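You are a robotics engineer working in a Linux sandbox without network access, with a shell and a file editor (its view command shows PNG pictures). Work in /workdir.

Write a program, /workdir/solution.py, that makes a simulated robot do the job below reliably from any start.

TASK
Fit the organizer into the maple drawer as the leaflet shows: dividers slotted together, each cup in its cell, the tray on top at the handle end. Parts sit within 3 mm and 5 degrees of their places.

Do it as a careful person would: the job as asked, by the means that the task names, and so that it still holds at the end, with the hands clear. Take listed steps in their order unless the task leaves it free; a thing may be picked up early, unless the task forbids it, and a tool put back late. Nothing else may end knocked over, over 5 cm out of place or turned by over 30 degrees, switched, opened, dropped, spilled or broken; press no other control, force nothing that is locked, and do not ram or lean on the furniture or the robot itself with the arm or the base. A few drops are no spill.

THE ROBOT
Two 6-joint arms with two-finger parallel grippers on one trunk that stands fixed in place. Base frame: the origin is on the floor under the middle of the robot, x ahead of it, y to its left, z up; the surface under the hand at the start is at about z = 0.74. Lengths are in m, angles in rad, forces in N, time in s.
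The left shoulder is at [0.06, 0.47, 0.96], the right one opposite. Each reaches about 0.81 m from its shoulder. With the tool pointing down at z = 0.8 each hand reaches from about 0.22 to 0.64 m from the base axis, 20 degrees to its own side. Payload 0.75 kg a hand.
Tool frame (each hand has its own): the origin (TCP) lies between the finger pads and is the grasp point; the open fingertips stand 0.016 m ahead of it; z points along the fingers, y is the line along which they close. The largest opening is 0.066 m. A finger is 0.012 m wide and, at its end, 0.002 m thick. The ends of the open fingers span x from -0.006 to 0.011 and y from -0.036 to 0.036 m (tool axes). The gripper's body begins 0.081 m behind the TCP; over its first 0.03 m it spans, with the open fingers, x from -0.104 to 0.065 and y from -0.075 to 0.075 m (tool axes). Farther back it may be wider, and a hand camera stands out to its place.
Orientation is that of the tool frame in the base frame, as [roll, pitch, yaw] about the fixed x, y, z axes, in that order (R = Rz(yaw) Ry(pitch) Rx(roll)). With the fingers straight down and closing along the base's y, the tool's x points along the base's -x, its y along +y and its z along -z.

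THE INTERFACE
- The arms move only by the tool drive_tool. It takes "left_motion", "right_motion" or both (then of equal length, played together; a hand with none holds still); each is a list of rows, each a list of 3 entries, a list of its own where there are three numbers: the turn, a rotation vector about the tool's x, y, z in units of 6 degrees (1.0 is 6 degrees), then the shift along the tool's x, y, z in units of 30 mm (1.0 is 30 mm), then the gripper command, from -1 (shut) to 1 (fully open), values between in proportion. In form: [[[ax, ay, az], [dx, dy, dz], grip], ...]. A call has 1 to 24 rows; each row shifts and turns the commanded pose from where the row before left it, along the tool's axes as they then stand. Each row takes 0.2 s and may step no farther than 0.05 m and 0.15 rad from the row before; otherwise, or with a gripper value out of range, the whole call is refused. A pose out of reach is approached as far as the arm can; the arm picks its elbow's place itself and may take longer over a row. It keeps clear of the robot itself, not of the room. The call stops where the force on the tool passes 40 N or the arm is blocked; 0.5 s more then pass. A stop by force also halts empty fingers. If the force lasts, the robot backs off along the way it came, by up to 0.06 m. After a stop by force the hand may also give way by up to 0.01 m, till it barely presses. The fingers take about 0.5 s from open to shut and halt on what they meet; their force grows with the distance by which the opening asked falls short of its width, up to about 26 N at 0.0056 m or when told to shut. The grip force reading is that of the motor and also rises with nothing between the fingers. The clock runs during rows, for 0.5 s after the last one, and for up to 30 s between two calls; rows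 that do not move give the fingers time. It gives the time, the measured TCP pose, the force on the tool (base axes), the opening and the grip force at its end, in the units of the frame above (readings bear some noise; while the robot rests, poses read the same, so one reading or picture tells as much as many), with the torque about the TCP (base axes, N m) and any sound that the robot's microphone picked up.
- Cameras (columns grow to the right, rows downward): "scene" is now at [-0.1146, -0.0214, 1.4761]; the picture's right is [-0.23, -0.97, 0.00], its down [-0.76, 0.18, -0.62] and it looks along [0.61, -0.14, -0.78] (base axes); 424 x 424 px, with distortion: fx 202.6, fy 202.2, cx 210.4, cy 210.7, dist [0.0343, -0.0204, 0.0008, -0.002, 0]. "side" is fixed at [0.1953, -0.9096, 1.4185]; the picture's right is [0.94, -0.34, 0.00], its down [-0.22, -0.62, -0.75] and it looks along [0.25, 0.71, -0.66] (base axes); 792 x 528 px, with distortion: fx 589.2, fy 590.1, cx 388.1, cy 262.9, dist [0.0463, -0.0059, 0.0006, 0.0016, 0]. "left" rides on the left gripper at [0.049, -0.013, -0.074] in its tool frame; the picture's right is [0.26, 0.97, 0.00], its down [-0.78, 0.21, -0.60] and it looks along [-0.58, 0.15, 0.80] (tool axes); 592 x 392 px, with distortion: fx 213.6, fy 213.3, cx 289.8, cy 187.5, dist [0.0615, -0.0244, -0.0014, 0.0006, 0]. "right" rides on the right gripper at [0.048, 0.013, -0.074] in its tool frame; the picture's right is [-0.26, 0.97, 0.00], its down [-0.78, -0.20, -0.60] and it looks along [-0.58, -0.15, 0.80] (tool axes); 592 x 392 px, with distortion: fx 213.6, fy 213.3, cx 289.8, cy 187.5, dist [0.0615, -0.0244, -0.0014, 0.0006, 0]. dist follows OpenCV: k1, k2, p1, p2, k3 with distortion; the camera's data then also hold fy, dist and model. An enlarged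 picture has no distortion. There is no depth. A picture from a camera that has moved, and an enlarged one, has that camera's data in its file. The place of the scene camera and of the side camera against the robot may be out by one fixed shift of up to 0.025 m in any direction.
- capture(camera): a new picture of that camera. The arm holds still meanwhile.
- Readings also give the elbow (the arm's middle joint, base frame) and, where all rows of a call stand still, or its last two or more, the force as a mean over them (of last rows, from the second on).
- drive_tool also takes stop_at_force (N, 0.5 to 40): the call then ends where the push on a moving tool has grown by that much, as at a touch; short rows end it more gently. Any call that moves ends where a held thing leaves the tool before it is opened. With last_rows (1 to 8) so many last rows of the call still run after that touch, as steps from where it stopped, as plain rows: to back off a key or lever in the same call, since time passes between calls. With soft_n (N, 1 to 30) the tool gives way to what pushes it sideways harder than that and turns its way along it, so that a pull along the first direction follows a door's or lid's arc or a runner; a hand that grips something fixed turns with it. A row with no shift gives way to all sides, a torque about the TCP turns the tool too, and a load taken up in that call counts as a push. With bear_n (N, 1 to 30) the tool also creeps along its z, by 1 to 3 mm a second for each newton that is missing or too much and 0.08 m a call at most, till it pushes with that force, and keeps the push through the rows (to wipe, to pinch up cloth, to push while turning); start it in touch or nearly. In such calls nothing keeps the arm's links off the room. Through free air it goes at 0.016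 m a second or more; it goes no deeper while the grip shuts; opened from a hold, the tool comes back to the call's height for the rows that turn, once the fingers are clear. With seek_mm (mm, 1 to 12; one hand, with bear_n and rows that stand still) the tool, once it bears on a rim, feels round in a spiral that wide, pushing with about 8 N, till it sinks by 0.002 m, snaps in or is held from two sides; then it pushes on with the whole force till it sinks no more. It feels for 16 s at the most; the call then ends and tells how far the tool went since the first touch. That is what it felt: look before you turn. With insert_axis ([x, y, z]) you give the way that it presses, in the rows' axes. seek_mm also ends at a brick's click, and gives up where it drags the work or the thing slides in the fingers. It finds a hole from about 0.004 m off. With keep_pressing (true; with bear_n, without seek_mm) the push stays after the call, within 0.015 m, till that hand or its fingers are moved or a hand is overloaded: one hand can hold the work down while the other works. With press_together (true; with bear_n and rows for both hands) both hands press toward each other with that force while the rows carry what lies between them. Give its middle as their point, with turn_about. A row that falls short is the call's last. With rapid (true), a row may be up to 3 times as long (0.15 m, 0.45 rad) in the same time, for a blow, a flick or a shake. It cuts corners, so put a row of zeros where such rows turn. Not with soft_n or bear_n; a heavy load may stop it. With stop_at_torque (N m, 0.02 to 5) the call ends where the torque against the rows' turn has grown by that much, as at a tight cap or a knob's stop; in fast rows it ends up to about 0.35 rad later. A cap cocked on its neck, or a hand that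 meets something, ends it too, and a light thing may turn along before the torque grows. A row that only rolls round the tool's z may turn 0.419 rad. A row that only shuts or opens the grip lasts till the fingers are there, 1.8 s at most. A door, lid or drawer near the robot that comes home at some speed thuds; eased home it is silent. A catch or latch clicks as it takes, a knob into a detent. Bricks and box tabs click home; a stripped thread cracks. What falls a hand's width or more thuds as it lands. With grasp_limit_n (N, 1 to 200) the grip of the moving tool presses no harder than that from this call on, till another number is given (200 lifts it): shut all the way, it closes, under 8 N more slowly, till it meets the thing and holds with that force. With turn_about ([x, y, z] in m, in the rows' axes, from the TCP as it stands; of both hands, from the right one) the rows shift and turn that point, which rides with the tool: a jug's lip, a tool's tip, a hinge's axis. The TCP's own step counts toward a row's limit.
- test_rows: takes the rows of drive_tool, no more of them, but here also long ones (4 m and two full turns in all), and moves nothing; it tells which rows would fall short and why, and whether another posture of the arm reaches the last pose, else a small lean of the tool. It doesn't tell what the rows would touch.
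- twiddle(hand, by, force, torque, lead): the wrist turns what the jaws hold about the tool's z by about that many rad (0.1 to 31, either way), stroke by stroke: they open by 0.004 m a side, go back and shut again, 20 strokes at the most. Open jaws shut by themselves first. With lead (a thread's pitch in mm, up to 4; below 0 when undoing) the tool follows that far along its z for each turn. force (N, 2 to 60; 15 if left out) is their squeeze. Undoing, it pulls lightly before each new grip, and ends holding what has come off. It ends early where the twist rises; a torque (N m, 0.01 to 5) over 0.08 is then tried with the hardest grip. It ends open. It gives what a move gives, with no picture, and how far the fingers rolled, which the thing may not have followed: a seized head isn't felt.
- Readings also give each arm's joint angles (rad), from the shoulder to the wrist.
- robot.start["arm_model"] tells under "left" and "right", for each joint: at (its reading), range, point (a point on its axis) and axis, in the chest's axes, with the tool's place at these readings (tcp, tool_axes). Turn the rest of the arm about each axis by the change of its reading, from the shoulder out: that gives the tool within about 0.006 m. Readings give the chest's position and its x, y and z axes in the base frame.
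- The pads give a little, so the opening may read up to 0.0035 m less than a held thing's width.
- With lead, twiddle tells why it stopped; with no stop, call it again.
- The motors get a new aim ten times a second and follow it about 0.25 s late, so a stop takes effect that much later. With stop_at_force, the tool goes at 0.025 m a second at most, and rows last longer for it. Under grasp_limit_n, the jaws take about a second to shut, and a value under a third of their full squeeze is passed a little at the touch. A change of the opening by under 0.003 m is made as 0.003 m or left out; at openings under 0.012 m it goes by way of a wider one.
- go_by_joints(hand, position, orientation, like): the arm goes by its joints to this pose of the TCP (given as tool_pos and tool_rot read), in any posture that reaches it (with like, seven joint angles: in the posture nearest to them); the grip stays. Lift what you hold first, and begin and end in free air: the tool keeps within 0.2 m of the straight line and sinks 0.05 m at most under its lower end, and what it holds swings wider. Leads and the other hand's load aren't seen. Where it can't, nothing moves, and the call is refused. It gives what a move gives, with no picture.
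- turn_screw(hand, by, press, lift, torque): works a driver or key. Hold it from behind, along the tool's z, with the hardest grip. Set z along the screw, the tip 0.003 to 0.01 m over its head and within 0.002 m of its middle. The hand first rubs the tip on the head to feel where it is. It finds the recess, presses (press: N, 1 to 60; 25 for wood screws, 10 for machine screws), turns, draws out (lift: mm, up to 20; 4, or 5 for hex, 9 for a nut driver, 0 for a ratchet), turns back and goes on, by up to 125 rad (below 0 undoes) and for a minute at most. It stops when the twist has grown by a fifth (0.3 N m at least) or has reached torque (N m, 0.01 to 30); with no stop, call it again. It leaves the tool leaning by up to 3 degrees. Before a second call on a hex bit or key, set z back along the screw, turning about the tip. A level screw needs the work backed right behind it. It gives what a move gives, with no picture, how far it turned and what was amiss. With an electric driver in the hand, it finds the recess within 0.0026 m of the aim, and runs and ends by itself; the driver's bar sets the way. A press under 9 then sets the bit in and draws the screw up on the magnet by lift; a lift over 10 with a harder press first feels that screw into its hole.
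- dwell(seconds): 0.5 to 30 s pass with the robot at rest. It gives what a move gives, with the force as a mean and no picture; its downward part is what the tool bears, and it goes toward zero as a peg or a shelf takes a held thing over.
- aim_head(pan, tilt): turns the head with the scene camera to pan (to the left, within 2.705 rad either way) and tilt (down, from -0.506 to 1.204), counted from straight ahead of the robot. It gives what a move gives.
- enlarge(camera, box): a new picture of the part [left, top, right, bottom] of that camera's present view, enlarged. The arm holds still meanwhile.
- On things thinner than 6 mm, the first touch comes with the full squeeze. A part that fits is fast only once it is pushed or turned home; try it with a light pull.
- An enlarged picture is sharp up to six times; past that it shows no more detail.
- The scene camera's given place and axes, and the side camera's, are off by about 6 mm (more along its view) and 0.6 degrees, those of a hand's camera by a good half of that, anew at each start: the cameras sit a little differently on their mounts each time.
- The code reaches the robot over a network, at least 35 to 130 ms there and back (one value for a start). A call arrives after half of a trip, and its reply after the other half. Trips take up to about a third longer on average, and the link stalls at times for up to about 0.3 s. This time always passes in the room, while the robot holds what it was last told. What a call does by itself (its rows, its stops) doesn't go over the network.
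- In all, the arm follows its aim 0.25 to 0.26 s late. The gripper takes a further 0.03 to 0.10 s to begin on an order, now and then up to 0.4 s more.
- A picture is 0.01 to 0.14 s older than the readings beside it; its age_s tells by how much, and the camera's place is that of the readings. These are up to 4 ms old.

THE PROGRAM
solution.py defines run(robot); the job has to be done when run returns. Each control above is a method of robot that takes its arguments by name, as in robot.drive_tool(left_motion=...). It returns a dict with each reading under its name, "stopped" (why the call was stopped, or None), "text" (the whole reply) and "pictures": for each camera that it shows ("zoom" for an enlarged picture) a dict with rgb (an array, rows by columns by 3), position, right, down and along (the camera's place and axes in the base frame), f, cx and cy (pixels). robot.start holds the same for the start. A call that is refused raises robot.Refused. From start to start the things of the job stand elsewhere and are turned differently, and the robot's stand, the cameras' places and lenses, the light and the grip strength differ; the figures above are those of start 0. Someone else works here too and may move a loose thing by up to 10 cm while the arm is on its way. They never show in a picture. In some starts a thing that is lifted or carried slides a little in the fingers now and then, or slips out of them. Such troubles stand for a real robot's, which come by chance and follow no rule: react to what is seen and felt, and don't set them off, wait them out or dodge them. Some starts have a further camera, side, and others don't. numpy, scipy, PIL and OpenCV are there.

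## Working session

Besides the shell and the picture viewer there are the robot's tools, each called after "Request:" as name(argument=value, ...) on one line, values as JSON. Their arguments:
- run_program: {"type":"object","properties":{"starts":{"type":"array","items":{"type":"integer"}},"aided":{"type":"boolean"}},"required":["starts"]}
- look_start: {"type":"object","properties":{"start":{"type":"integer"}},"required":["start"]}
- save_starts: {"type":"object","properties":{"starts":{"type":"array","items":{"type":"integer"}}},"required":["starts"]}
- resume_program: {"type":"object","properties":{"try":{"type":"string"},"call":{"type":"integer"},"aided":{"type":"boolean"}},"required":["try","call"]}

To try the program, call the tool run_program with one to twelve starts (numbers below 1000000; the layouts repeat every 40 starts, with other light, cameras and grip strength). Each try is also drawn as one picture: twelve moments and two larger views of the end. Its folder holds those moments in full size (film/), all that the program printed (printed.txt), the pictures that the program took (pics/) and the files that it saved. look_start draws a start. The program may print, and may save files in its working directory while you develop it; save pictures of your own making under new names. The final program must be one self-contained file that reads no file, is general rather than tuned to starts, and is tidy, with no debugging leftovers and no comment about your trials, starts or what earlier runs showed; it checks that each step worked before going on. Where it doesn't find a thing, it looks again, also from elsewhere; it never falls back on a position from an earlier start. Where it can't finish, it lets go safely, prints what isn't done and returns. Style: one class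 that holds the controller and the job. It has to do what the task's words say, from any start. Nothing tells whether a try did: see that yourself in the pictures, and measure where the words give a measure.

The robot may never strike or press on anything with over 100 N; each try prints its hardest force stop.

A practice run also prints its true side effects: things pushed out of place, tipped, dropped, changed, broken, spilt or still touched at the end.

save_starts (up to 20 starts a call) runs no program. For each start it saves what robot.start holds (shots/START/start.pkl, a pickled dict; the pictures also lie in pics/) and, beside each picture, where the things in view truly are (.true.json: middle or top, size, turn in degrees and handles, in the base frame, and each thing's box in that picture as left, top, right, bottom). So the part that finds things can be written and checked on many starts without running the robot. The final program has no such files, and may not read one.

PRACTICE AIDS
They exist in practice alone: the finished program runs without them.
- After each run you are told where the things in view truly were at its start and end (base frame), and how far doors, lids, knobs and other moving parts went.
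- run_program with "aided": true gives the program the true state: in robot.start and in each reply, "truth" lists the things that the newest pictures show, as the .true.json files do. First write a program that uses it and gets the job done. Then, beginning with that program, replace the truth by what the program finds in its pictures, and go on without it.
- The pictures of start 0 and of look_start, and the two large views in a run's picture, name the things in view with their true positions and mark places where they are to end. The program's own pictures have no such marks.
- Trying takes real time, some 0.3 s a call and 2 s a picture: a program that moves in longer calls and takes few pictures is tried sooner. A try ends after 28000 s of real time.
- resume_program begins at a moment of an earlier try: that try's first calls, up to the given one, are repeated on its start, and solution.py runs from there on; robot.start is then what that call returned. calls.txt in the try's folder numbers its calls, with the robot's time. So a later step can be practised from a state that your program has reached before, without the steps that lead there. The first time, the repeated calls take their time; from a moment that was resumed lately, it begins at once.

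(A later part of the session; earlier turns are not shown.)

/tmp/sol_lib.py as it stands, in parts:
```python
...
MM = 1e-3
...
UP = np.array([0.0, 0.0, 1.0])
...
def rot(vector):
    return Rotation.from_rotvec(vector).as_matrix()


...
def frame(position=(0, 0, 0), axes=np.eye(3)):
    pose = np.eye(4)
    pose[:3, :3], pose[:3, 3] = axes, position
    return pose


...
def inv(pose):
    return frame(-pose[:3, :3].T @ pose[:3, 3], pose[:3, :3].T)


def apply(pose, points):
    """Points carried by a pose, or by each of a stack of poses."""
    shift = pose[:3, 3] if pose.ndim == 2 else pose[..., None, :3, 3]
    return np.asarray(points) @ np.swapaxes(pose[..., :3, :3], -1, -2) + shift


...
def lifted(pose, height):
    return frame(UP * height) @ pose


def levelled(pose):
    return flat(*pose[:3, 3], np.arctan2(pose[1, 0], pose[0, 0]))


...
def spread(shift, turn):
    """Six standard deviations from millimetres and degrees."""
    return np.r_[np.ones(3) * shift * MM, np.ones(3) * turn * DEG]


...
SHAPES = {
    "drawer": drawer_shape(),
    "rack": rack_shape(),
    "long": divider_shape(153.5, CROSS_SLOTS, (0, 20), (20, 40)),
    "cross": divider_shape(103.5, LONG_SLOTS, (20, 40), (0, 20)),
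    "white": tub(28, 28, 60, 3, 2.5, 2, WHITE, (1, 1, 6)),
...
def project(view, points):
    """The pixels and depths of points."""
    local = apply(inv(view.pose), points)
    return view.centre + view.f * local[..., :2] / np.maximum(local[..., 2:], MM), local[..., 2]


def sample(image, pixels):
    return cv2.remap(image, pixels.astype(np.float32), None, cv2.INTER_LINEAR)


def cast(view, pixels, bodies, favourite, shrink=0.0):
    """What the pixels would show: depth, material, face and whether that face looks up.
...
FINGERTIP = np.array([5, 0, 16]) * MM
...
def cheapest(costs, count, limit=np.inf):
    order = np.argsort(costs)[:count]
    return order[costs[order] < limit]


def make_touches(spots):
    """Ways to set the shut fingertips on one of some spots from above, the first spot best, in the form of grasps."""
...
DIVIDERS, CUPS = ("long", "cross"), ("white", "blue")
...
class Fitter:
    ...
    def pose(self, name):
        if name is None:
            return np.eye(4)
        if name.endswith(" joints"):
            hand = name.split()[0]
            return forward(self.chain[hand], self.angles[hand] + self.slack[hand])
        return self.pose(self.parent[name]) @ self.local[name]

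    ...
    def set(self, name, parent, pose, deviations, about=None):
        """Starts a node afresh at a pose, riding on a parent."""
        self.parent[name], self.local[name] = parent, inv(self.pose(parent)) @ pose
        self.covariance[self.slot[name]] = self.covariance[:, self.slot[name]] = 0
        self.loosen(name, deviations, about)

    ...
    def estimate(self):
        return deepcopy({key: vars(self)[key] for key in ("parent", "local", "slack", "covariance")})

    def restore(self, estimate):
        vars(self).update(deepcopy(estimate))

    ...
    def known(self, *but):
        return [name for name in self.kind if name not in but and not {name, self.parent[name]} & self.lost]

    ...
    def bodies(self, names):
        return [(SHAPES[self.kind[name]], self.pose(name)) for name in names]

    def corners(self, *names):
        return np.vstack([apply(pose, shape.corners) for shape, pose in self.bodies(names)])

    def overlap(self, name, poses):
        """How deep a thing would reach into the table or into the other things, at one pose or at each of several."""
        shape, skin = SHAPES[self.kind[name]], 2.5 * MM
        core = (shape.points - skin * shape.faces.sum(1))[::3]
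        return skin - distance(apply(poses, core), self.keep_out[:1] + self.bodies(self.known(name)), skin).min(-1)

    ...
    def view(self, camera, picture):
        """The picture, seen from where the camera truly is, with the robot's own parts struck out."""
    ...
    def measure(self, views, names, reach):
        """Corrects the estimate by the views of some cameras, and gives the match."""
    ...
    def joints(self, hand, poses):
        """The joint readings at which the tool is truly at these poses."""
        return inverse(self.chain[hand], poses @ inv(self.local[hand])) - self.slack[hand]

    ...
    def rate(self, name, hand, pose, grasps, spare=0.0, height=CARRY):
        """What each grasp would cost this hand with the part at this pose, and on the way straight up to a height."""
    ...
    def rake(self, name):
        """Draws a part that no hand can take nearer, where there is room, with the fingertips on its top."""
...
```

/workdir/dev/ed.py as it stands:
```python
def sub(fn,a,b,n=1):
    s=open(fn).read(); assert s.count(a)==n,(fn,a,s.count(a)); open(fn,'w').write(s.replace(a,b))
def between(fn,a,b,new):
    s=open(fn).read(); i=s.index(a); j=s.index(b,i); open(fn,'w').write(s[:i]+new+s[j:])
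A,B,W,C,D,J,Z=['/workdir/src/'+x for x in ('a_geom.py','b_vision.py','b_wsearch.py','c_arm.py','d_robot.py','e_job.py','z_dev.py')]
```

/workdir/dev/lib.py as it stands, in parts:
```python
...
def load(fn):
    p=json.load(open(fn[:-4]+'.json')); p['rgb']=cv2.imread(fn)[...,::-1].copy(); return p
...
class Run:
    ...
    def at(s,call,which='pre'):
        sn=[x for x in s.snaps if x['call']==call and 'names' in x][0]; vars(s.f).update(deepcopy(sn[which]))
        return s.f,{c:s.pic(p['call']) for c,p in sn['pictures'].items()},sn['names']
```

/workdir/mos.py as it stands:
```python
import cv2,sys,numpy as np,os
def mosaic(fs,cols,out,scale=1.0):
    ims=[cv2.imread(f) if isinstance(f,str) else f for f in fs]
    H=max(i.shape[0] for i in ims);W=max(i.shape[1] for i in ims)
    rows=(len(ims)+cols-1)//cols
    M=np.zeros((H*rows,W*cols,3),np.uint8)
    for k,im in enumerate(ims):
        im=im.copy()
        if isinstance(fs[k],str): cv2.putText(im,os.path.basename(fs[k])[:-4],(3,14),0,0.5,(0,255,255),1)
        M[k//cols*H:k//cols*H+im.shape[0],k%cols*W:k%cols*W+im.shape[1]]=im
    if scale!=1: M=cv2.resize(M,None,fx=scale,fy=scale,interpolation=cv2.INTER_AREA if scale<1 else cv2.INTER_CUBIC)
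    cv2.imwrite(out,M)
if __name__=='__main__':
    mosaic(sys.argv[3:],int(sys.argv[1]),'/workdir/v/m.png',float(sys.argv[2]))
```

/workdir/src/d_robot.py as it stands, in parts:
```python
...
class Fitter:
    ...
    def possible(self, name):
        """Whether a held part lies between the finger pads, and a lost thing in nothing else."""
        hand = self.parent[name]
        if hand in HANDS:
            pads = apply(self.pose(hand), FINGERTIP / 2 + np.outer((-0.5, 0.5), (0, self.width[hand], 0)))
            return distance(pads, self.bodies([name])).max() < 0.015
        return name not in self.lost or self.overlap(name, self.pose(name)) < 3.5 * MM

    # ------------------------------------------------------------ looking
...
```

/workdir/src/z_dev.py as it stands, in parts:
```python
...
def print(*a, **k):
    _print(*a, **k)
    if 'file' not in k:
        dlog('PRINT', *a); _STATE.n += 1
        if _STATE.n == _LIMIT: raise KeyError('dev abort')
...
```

```bash
cd /workdir; cat > dev/t73.py <<'E'
import sys; sys.path.insert(0,'/workdir/dev')
from lib import *
Q=np.array([frame(.03*UP,rot(np.array(v)*np.pi/2))@frame(-.03*UP) for v in ((0,0,0),(1,0,0),(-1,0,0),(0,1,0),(0,-1,0),(2,0,0))])
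def feat(view,cup,others):
    grid=np.array(list(product(np.linspace(-20,20,11),np.linspace(-20,20,11),[58])))*MM
    pts=apply(cup[1],grid); pix,depth=project(view,pts)
    to=view.pose[:3,3]-pts.mean(0); cos=to@cup[1][:3,2]/np.linalg.norm(to)
    ok=(sample(view.free,pix[None])[0]>0)&(cast(view,pix,others,-1)[0]>depth)&(depth>.03)
    if cos<.25 or ok.sum()<40: return None
    b=sample(view.look,pix[None])[0][ok,0]; A=np.c_[grid[ok,:2],np.ones(ok.sum())]
    res=b-A@np.linalg.lstsq(A,b,rcond=None)[0]
    return cos,ok.sum(),np.median(b),np.percentile(np.abs(res),70)
rows=[]
for run in sys.argv[1:]:
    R=Run(run); k=0
    for sn in R.snaps:
        if 'names' not in sn or 'cup' not in sn['names'][0]: continue
        k+=1
        if k%2: continue
        f,pics,names=R.at(sn['call'],'post'); n=names[0]
        if n in f.lost: continue
        views={c:f.view(c,p) for c,p in pics.items()}
        for c,v in views.items():
            F=[feat(v,(SHAPES[f.kind[n]],f.pose(n)@q),f.bodies(f.known(n))) for q in Q]
            top=max([x[2] for x in F if x],default=0)
            rows+=[(run,sn['call'],n,c,j,*x,top,sum(y is not None for y in F)) for j,x in enumerate(F) if x]
pickle.dump(rows,open('/tmp/rows_'+sys.argv[1]+'.pkl','wb'))
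E
(python dev/t73.py 032_start261 032_start0 032_start5 033_start5 034_start8 & python dev/t73.py 032_start17 032_start11 032_start33 034_start17 034_start16 034_start0; wait); python - <<'E'
import pickle,glob,numpy as np
np.set_printoptions(suppress=True,precision=2,linewidth=200)
rows=sum((pickle.load(open(f,'rb')) for f in glob.glob('/tmp/rows_*.pkl')),[])
for n in ('white cup','blue cup'):
  for mouth in (1,0):
    r=[x for x in rows if x[2]==n and (x[4]==0)==mouth]
    a=np.array([x[5:] for x in r]); P=[1,5,10,25,50,75,90,95,99]
    print(n,'mouth' if mouth else 'closed',len(r),'\n  rough',np.percentile(a[:,3],P),'\n  dark',np.percentile((a[:,4]-a[:,2])[a[:,5]>1],P),'\n  bright',np.percentile(a[:,2],P))
E
```

```text
white cup mouth 74 
  rough [0.05 0.06 0.06 0.1  0.21 0.26 0.34 0.41 0.44] 
  dark [0.   0.   0.   0.   0.12 0.44 0.88 0.93 1.26] 
  bright [3.23 3.6  4.05 4.58 4.9  5.04 5.13 5.2  5.26]
white cup closed 67 
  rough [0.01 0.02 0.02 0.04 0.07 0.11 0.14 0.19 0.29] 
  dark [0.   0.   0.   0.   0.   0.24 0.34 0.49 0.56] 
  bright [4.29 4.46 4.56 4.72 4.95 5.11 5.28 5.37 5.44]
blue cup mouth 172 
  rough [0.06 0.09 0.11 0.15 0.24 0.44 0.71 0.79 0.9 ] 
  dark [0.   0.   0.   0.06 0.3  0.68 1.16 1.57 1.94] 
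  bright [2.38 2.65 2.74 3.28 3.78 4.11 4.35 4.42 4.71]
blue cup closed 464 
  rough [0.02 0.02 0.03 0.05 0.08 0.14 0.21 0.29 0.4 ] 
  dark [0.   0.   0.   0.   0.1  0.58 0.8  0.89 1.37] 
  bright [2.97 3.69 3.89 4.15 4.35 4.64 5.07 5.13 5.2 ]
```

```bash
cd /workdir; python - <<'E'
import sys; sys.path.insert(0,'dev')
from ed import *
sub(D,'''        """Whether a held part lies between the finger pads, and a lost thing in nothing else."""''','''        """Whether a held part lies between the finger pads, and a lost thing in nothing else."""''')
sub(D,"""        return name not in self.lost or self.overlap(name, self.pose(name)) < 3.5 * MM
""","""        leeway = 0.0 if self.kind[name] in DIVIDERS else 6 * MM
        return name not in self.lost or self.overlap(name, lifted(self.pose(name), leeway)) < 3.5 * MM
""")
E
cat > dev/t74.py <<'E'
import sys; sys.path.insert(0,'/workdir/dev')
src=open('/workdir/dev/t73.py').read(); exec(src[:src.index('rows=[]')])
for arg in sys.argv[1:]:
    run,calls=arg.split(':'); R=Run(run)
    for call in map(int,calls.split(',')):
        f,pics,names=R.at(call,'post'); n=names[0]; views={c:f.view(c,p) for c,p in pics.items()}
        start=f.estimate(); P=f.pose(n); out=[];votes=[]; sh=[]
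        for q in Q:
            f.restore(start)
            for c,v in views.items(): v.pose=f.pose(c+' camera')
            F=[feat(v,(SHAPES[f.kind[n]],P@q),f.bodies(f.known(n))) for v in views.values()]
            votes.append(sum(np.log(x[3]/.13) for x in F if x))
            f.set(n,f.parent[n],P@q,spread(3,4),P@frame(.03*UP)); r=f.measure(views,[n],14); out.append(r.merit); sh.append((r.share*np.minimum(r.count,50)).sum()/np.minimum(r.count,50).sum())
        print(run,call,f.parent[n],P[:3,2],np.round(out).astype(int),np.round(votes,1),np.round(sh,2),flush=True)
E
for s in 17 16 0; do cut -c1-150 runs/034_start$s/dev.txt | sed -n '/STAGE/,/PUT/p' | grep 'look' | awk '$7>0.45 || $6>0.45' | awk '{printf "%s %s %s tilt%s; ",$1,$5,$7,$NF}'; echo; done
(python dev/t74.py 034_start7:109,117,129,166,185,188,206,211,216 & python dev/t74.py 034_start24:90,104,108,160 034_start8:90,102,105,118; wait)
```

```text
[95] bc:51/29/50 0.45 tilt89; [99] bc:30/15/3 0.16 tilt89; [104] bc:12/0/3 0.00 tilt89; [109] bc:87/94/85 0.86 tilt89; [112] bc:91/94/85 0.88 tilt89; [117] bc:88/84/6 0.53 tilt89; [121] bc:64/26/77 0.60 tilt89; [127] bc:91/90/84 0.87 tilt89; [131] bc:72/23/81 0.62 tilt89; [135] bc:85/30/85 0.67 tilt89; [140] bc:81/0/76 0.61 tilt89; [150] bc:87/92/72 0.81 tilt89; [155] bc:83/2/55 0.44 tilt89; [164] bc:59/17/2 0.26 tilt89; [169] bc:22/8/7 0.00 tilt89; [174] bc:33/18/5 0.00 tilt89; [179] bc:3/9/0 0.00 tilt89; [184] bc:60/68/66 0.64 tilt89; [188] bc:92/97/63 0.78 tilt89; [191] bc:92/97/61 0.77 tilt89; [196] bc:100/94/73 0.83 tilt89; [202] bc:100/97/73 0.85 tilt89; [207] bc:95/91/81 0.85 tilt89; [219] bc:95/100/92 0.93 tilt0; [224] bc:77/90/74 0.78 tilt0; [229] bc:74/78/81 0.76 tilt0; [234] bc:72/77/73 0.72 tilt0; [239] bc:92/77/86 0.84 tilt2; 
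[93] bc:63/62/51 0.58 tilt88; [98] bc:17/7/56 0.00 tilt88; [103] bc:95/74/83 0.00 tilt88; [107] bc:86/83/70 0.78 tilt88; [111] bc:88/83/68 0.78 tilt88; [115] bc:86/80/71 0.78 tilt88; [119] bc:81/79/71 0.75 tilt88; [123] bc:89/77/55 0.69 tilt88; [128] bc:76/43/59 0.59 tilt88; 
[93] bc:19/0/9 0.11 tilt0; [97] bc:19/0/5 0.10 tilt0; [102] bc:9/16/3 0.00 tilt0; [107] bc:90/89/96 0.91 tilt0; [110] bc:90/89/97 0.91 tilt0; [115] bc:90/86/98 0.91 tilt0; [120] bc:85/78/96 0.86 tilt0; [125] bc:81/87/88 0.84 tilt0; [130] bc:84/70/93 0.83 tilt0; 
034_start7 109 None [ 0.021 -0.166  0.986] [40 28 34 25 19 40] [-3.4  0.   3.9  0.   0.6  0. ] [0.6  0.58 0.58 0.59 0.45 0.69]
034_start24 90 None [0.056 0.066 0.996] [33 31 29 48 54 27] [-4.7  0.   2.4 -0.2  1.2  0. ] [0.51 0.61 0.51 0.69 0.74 0.53]
034_start7 117 None [-0.042  0.187 -0.981] [39 34 47 25 23 26] [ 0.   0.   4.   0.6  0.  -4.1] [0.61 0.64 0.65 0.52 0.58 0.54]
034_start24 104 None [-0.227 -0.969  0.094] [65 33 32 28 36 54] [ 0.9 -6.   0.  -3.3  0.  -0.9] [0.77 0.53 0.57 0.49 0.63 0.72]
034_start7 129 None [ 0.034  0.197 -0.98 ] [41 27 24 50 37 30] [ 0.   1.   0.   3.8  0.  -1.8] [0.7  0.57 0.58 0.68 0.66 0.57]
034_start24 108 None [ 0.233  0.96  -0.158] [55 30 34 34 32 60] [-1.  -6.   0.   0.  -3.6  0.8] [0.75 0.53 0.61 0.6  0.52 0.77]
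034_start7 166 None [0.023 0.042 0.999] [32 37 50 22 -2 25] [-4.1  0.   4.3  0.   1.5  0. ] [0.52 0.66 0.67 0.5  0.35 0.47]
034_start24 160 None [-0.007 -0.049 -0.999] [32 52 55 35 34 31] [ 0.  -0.2  1.2  0.   2.5 -4.2] [0.58 0.75 0.74 0.6  0.53 0.5 ]
034_start7 185 None [ 0.533 -0.844 -0.06 ] [64 34 13 17 26 64] [ 0.   0.  -6.4  0.  -1.   4.2] [0.85 0.59 0.51 0.5  0.52 0.7 ]
034_start8 90 None [ 0.08  -0.044  0.996] [38 42 33 25 19 76] [-5.4  0.  -0.1 -0.6  0.   0. ] [0.53 0.62 0.54 0.55 0.47 0.9 ]
034_start7 188 None [ 0.534 -0.843 -0.06 ] [63 27 18 17 25 59] [ 0.   0.  -6.4  0.  -1.1  4.2] [0.83 0.5  0.45 0.44 0.52 0.69]
034_start8 102 None [ 0.035 -0.023 -0.999] [75 43 28 18 25 42] [ 0.   0.  -0.6  0.  -0.6 -4.5] [0.89 0.66 0.48 0.52 0.56 0.55]
034_start7 206 right [ 0.507 -0.86  -0.056] [45 26 28 20 22 36] [0.  0.  0.5 0.  0.3 2.5] [0.74 0.53 0.54 0.54 0.61 0.51]
034_start8 105 None [ 0.035 -0.022 -0.999] [75 43 30 26 20 41] [ 0.   0.  -0.6  0.  -0.6 -4.5] [0.88 0.67 0.51 0.51 0.53 0.55]
034_start8 118 None [ 0.036 -0.024 -0.999] [46 24 19 18 17 25] [ 0.   0.  -0.4  0.   0.6  2.3] [0.72 0.56 0.44 0.56 0.47 0.51]
034_start7 211 right [0.287 0.946 0.153] [28 15  9 -4  6 79] [-1.5  0.  -2.  -0.7  0.  -0.4] [0.57 0.41 0.42 0.29 0.38 0.86]
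034_start7 216 right [0.277 0.946 0.17 ] [26 10  4  9 10 42] [-0.5  0.  -1.7 -0.7  0.  -0.4] [0.57 0.41 0.29 0.38 0.38 0.68]
```

```bash
cd /workdir; cat > dev/t75.py <<'E'
import sys; sys.path.insert(0,'/workdir/dev')
from lib import *
R=Run('034_start21'); f,pics,names=R.at(84,'post'); n='blue cup'
f.keep_out[2][0].low[0,0]=f.corners(n)[:,0].max()+.01
print(f.pose(n), f.slack)
def poke(name,spots,*pushes):
    level=levelled(f.pose(name)); t=make_touches(apply(inv(level)@f.pose(name),spots))
    ends=level,frame(pushes[-1].clip((-1,-1,0)))@level
    c=[f.rate(name,'right',e,t) for e in ends]
    print(pushes[1],[np.isfinite(x).sum() for x in c],np.isfinite(c[0]+c[1]).sum())
    for k in cheapest(c[0]+t.cost,4):
        T=level@t.pose[k]; print('    ',apply(T,FINGERTIP),T[:3,2],T[:3,0],f.joints('right',T),f.joints('right',ends[1]@t.pose[k]),c[0][k],c[1][k])
    raise RuntimeError
f.poke=poke; f.rake(n)
for i in range(86,97):
    r=R.L['log'][i-1][2]; print(i,r['right_tool_pos'],r['right_contact_force'])
E
python dev/t75.py; grep "look.*inn \[ 0\.[78]" runs/034_start21/dev.txt | cut -c1-130 | head -4; grep -n "POKE\|RAKE\|mv r n7\|PRINT" runs/034_start21/dev.txt | sed -n 6,22p | cut -c1-100; ls runs/034_start21/film
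```

```text
[[ 0.999 -0.051  0.005  0.82 ]
 [ 0.051  0.999  0.003 -0.345]
 [-0.005 -0.002  1.     0.738]
 [ 0.     0.     0.     1.   ]] {'left': array([-0.001, -0.001,  0.002, -0.004, -0.01 , -0.044]), 'right': array([-0.027,  0.   ,  0.002,  0.076, -0.019, -0.033])}
[-0.039 -0.006 -0.01 ] [np.int64(2), np.int64(408)] 0
     [ 0.806 -0.347  0.798] [ 0.774  0.25  -0.582] [-0.543  0.734 -0.407] [0.138 1.172 0.719 0.428 0.368 0.481] [ 0.13   0.841  1.366  1.537  0.191 -0.66 ] 0.6783318176756282 inf
     [ 0.806 -0.347  0.798] [ 0.774  0.25  -0.582] [-0.614  0.073 -0.786] [ 0.144  1.173  0.711  0.404  0.373 -0.278] [ 0.136  0.839  1.363  1.501  0.186 -1.405] 0.7159984411063006 inf
[-0.038  0.013 -0.01 ] [np.int64(2), np.int64(340)] 0
     [ 0.806 -0.347  0.798] [ 0.774  0.25  -0.582] [-0.543  0.734 -0.407] [0.138 1.172 0.719 0.428 0.368 0.481] [ 0.206  0.867  1.312  1.363  0.131 -0.439] 0.6783318176756282 inf
     [ 0.806 -0.347  0.798] [ 0.774  0.25  -0.582] [-0.614  0.073 -0.786] [ 0.144  1.173  0.711  0.404  0.373 -0.278] [ 0.212  0.866  1.306  1.289  0.127 -1.147] 0.7159984411063006 inf
[-0.032 -0.025 -0.01 ] [np.int64(2), np.int64(367)] 1
     [ 0.806 -0.347  0.798] [ 0.774  0.25  -0.582] [-0.543  0.734 -0.407] [0.138 1.172 0.719 0.428 0.368 0.481] [ 0.057  0.881  1.283  1.307  0.254 -0.468] 0.6783318176756282 0.4527365219313473
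     [ 0.806 -0.347  0.798] [ 0.774  0.25  -0.582] [-0.614  0.073 -0.786] [ 0.144  1.173  0.711  0.404  0.373 -0.278] [ 0.063  0.879  1.281  1.28   0.25  -1.222] 0.7159984411063006 inf
86 [0.7886, -0.3358, 0.8645] [-15.5, -1.9, 2.3]
87 [0.7886, -0.3358, 0.8646] [-15.5, -1.5, 3.5]
88 [0.7897, -0.334, 0.8185] [-14.1, -0.7, 4.0]
89 [0.7905, -0.3373, 0.818] [0.1, 0.6, 1.4]
90 [0.7894, -0.3378, 0.817] [5.7, 0.4, -3.5]
91 [0.7907, -0.3386, 0.8183] [-15.5, -0.9, 3.6]
92 [0.7947, -0.3373, 0.8052] [-2.2, 0.8, 4.9]
93 [0.7601, -0.3596, 0.7959] [12.3, 0.2, -7.5]
94 [0.7297, -0.3847, 0.8166] [9.9, 1.1, -6.5]
95 [0.7321, -0.3877, 0.877] [-1.3, -0.2, -4.5]
96 [0.3395, -0.461, 1.1012] [3.2, -0.6, 3.5]
[54]   look 3.1s slr bc:90/99/98 = 0.95 [-80, 122, -79] inn [ 0.76 -0.36  0.74]   vs truth [ 8  0 -5] tilt 10
[81]   look 2.2s slr bc:91/98/93 = 0.93 [95, 95, 96, 94, -26] inn [ 0.82 -0.34  0.74]   vs truth [ 5  1 -2] tilt 0
[103]   look 4.6s slr bc:86/98/96 = 0.93 [95, 94, 98, -27] inn [ 0.83 -0.37  0.74]   vs truth [ 3  1 -2] tilt 0
[128]   look 2.4s slr bc:86/100/99 = 0.94 [93, 94, 94, 94] inn [ 0.85 -0.38  0.74]   vs truth [ 3  1 -2] tilt 0
124:[84] POKE ['blue cup'] t=173.9
125:[84] POKE ['blue cup'] t=173.9
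126:[84] POKE ['blue cup'] t=173.9
134:[92]     mv r n7 d22.6 err [4.3 1.1 9.5] q [  1  -2 -16  -2  -5   0] w 0.0
142:[97] PRINT blue cup: no way to carry it
155:[106] RAKE ['blue cup'] t=211.7
156:[106] POKE ['blue cup'] t=211.7
157:[106] POKE ['blue cup'] t=211.7
158:[106] POKE ['blue cup'] t=211.7
175:[121] PRINT blue cup: no way to carry it
190:[131] RAKE ['blue cup'] t=260.2
191:[131] POKE ['blue cup'] t=260.2
192:[131] POKE ['blue cup'] t=260.2
193:[131] POKE ['blue cup'] t=260.2
195:[131] PRINT blue cup: no way to carry it
208:[140] RAKE ['blue cup'] t=260.2
209:[140] POKE ['blue cup'] t=260.2
00_0s.png
01_20s.png
02_33s.png
03_56s.png
04_82s.png
05_116s.png
06_135s.png
07_160s.png
08_191s.png
09_228s.png
10_255s.png
11_295s.png
```

```bash
cd /workdir; sed -n 86,97p runs/034_start21/calls.txt; sed -n 108,121p runs/034_start21/calls.txt | tr '\n' ';'; python - <<'E'
import cv2,numpy as np
ims=[cv2.imread(f'runs/034_start21/film/{n}.png') for n in ('08_191s','09_228s')]
print(ims[0].shape)
cv2.imwrite('v/a21.png',np.hstack([cv2.resize(i[90:230,260:460],None,fx=4,fy=4,interpolation=cv2.INTER_CUBIC) for i in ims]))
E
sed -n '155,175p' runs/034_start21/dev.txt | grep mv | cut -c1-100
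```

```text
86 186.4 s drive_tool
87 187.2 s drive_tool
88 189.2 s drive_tool
89 190.6 s drive_tool
90 192.0 s drive_tool
91 193.4 s drive_tool
92 195.8 s drive_tool
93 199.4 s drive_tool
94 203.0 s drive_tool
95 205.2 s drive_tool
96 210.3 s drive_tool
97 211.7 s drive_tool
108 224.9 s drive_tool;109 227.9 s drive_tool;110 229.9 s drive_tool;111 231.3 s drive_tool;112 232.7 s drive_tool;113 234.0 s drive_tool;114 235.4 s drive_tool;115 237.6 s drive_tool;116 241.2 s drive_tool;117 244.8 s drive_tool;118 247.1 s drive_tool;119 252.5 s drive_tool;120 254.7 s drive_tool;121 256.3 s drive_tool;(400, 640, 3)
[109]     mv r n24 d520.2 err [-1.4  2.7 -1.1] q [  6  -4  10 -15  -7  12] w 0.0
[110]     mv r n5 d47.3 err [ 0.1  3.6 -1.1] q [ 4  5 -6  5  0 -1] w 0.0
[111]     mv r n2 d3.7 err [-0.3  2.4  0.1] q [ 4  0 -2 -7  3 10] w 0.0
[112]     mv r n2 d2.4 err [-1.7  1.8 -2.7] q [ 3  1  2 -9  6 16] w 0.0
[113]     mv r n2 d3.6 err [0.7 1.8 2. ] q [ 2 -1 -3  3 -1  1] w 0.0
[114]     mv r n2 d2.8 err [-0.8  0.5 -3. ] q [ 2  2  5 -3 -5  6] w 0.0
[115]     mv r n6 d19.0 err [ 3.4  0.9 13.9] q [  1 -17  -2   1  -2   3] w 0.0
[116]     mv r n13 d43.5 err [0.2 0.5 0.4] q [ 2 -1  0 -4 -3  9] w 0.0
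[117]     mv r n13 d44.3 err [ 1.3 -1.   0.9] q [ 0  1 -2 13 -6 -7] w 0.0
[118]     mv r n6 d58.7 err [3.  0.1 4.1] q [  0   2 -14 -10   2  13] w 0.0
[120]     mv r n20 d454.0 err [-0.6  2.5 -0.8] q [ -2  -1   3  19   1 -11] w 0.0
```

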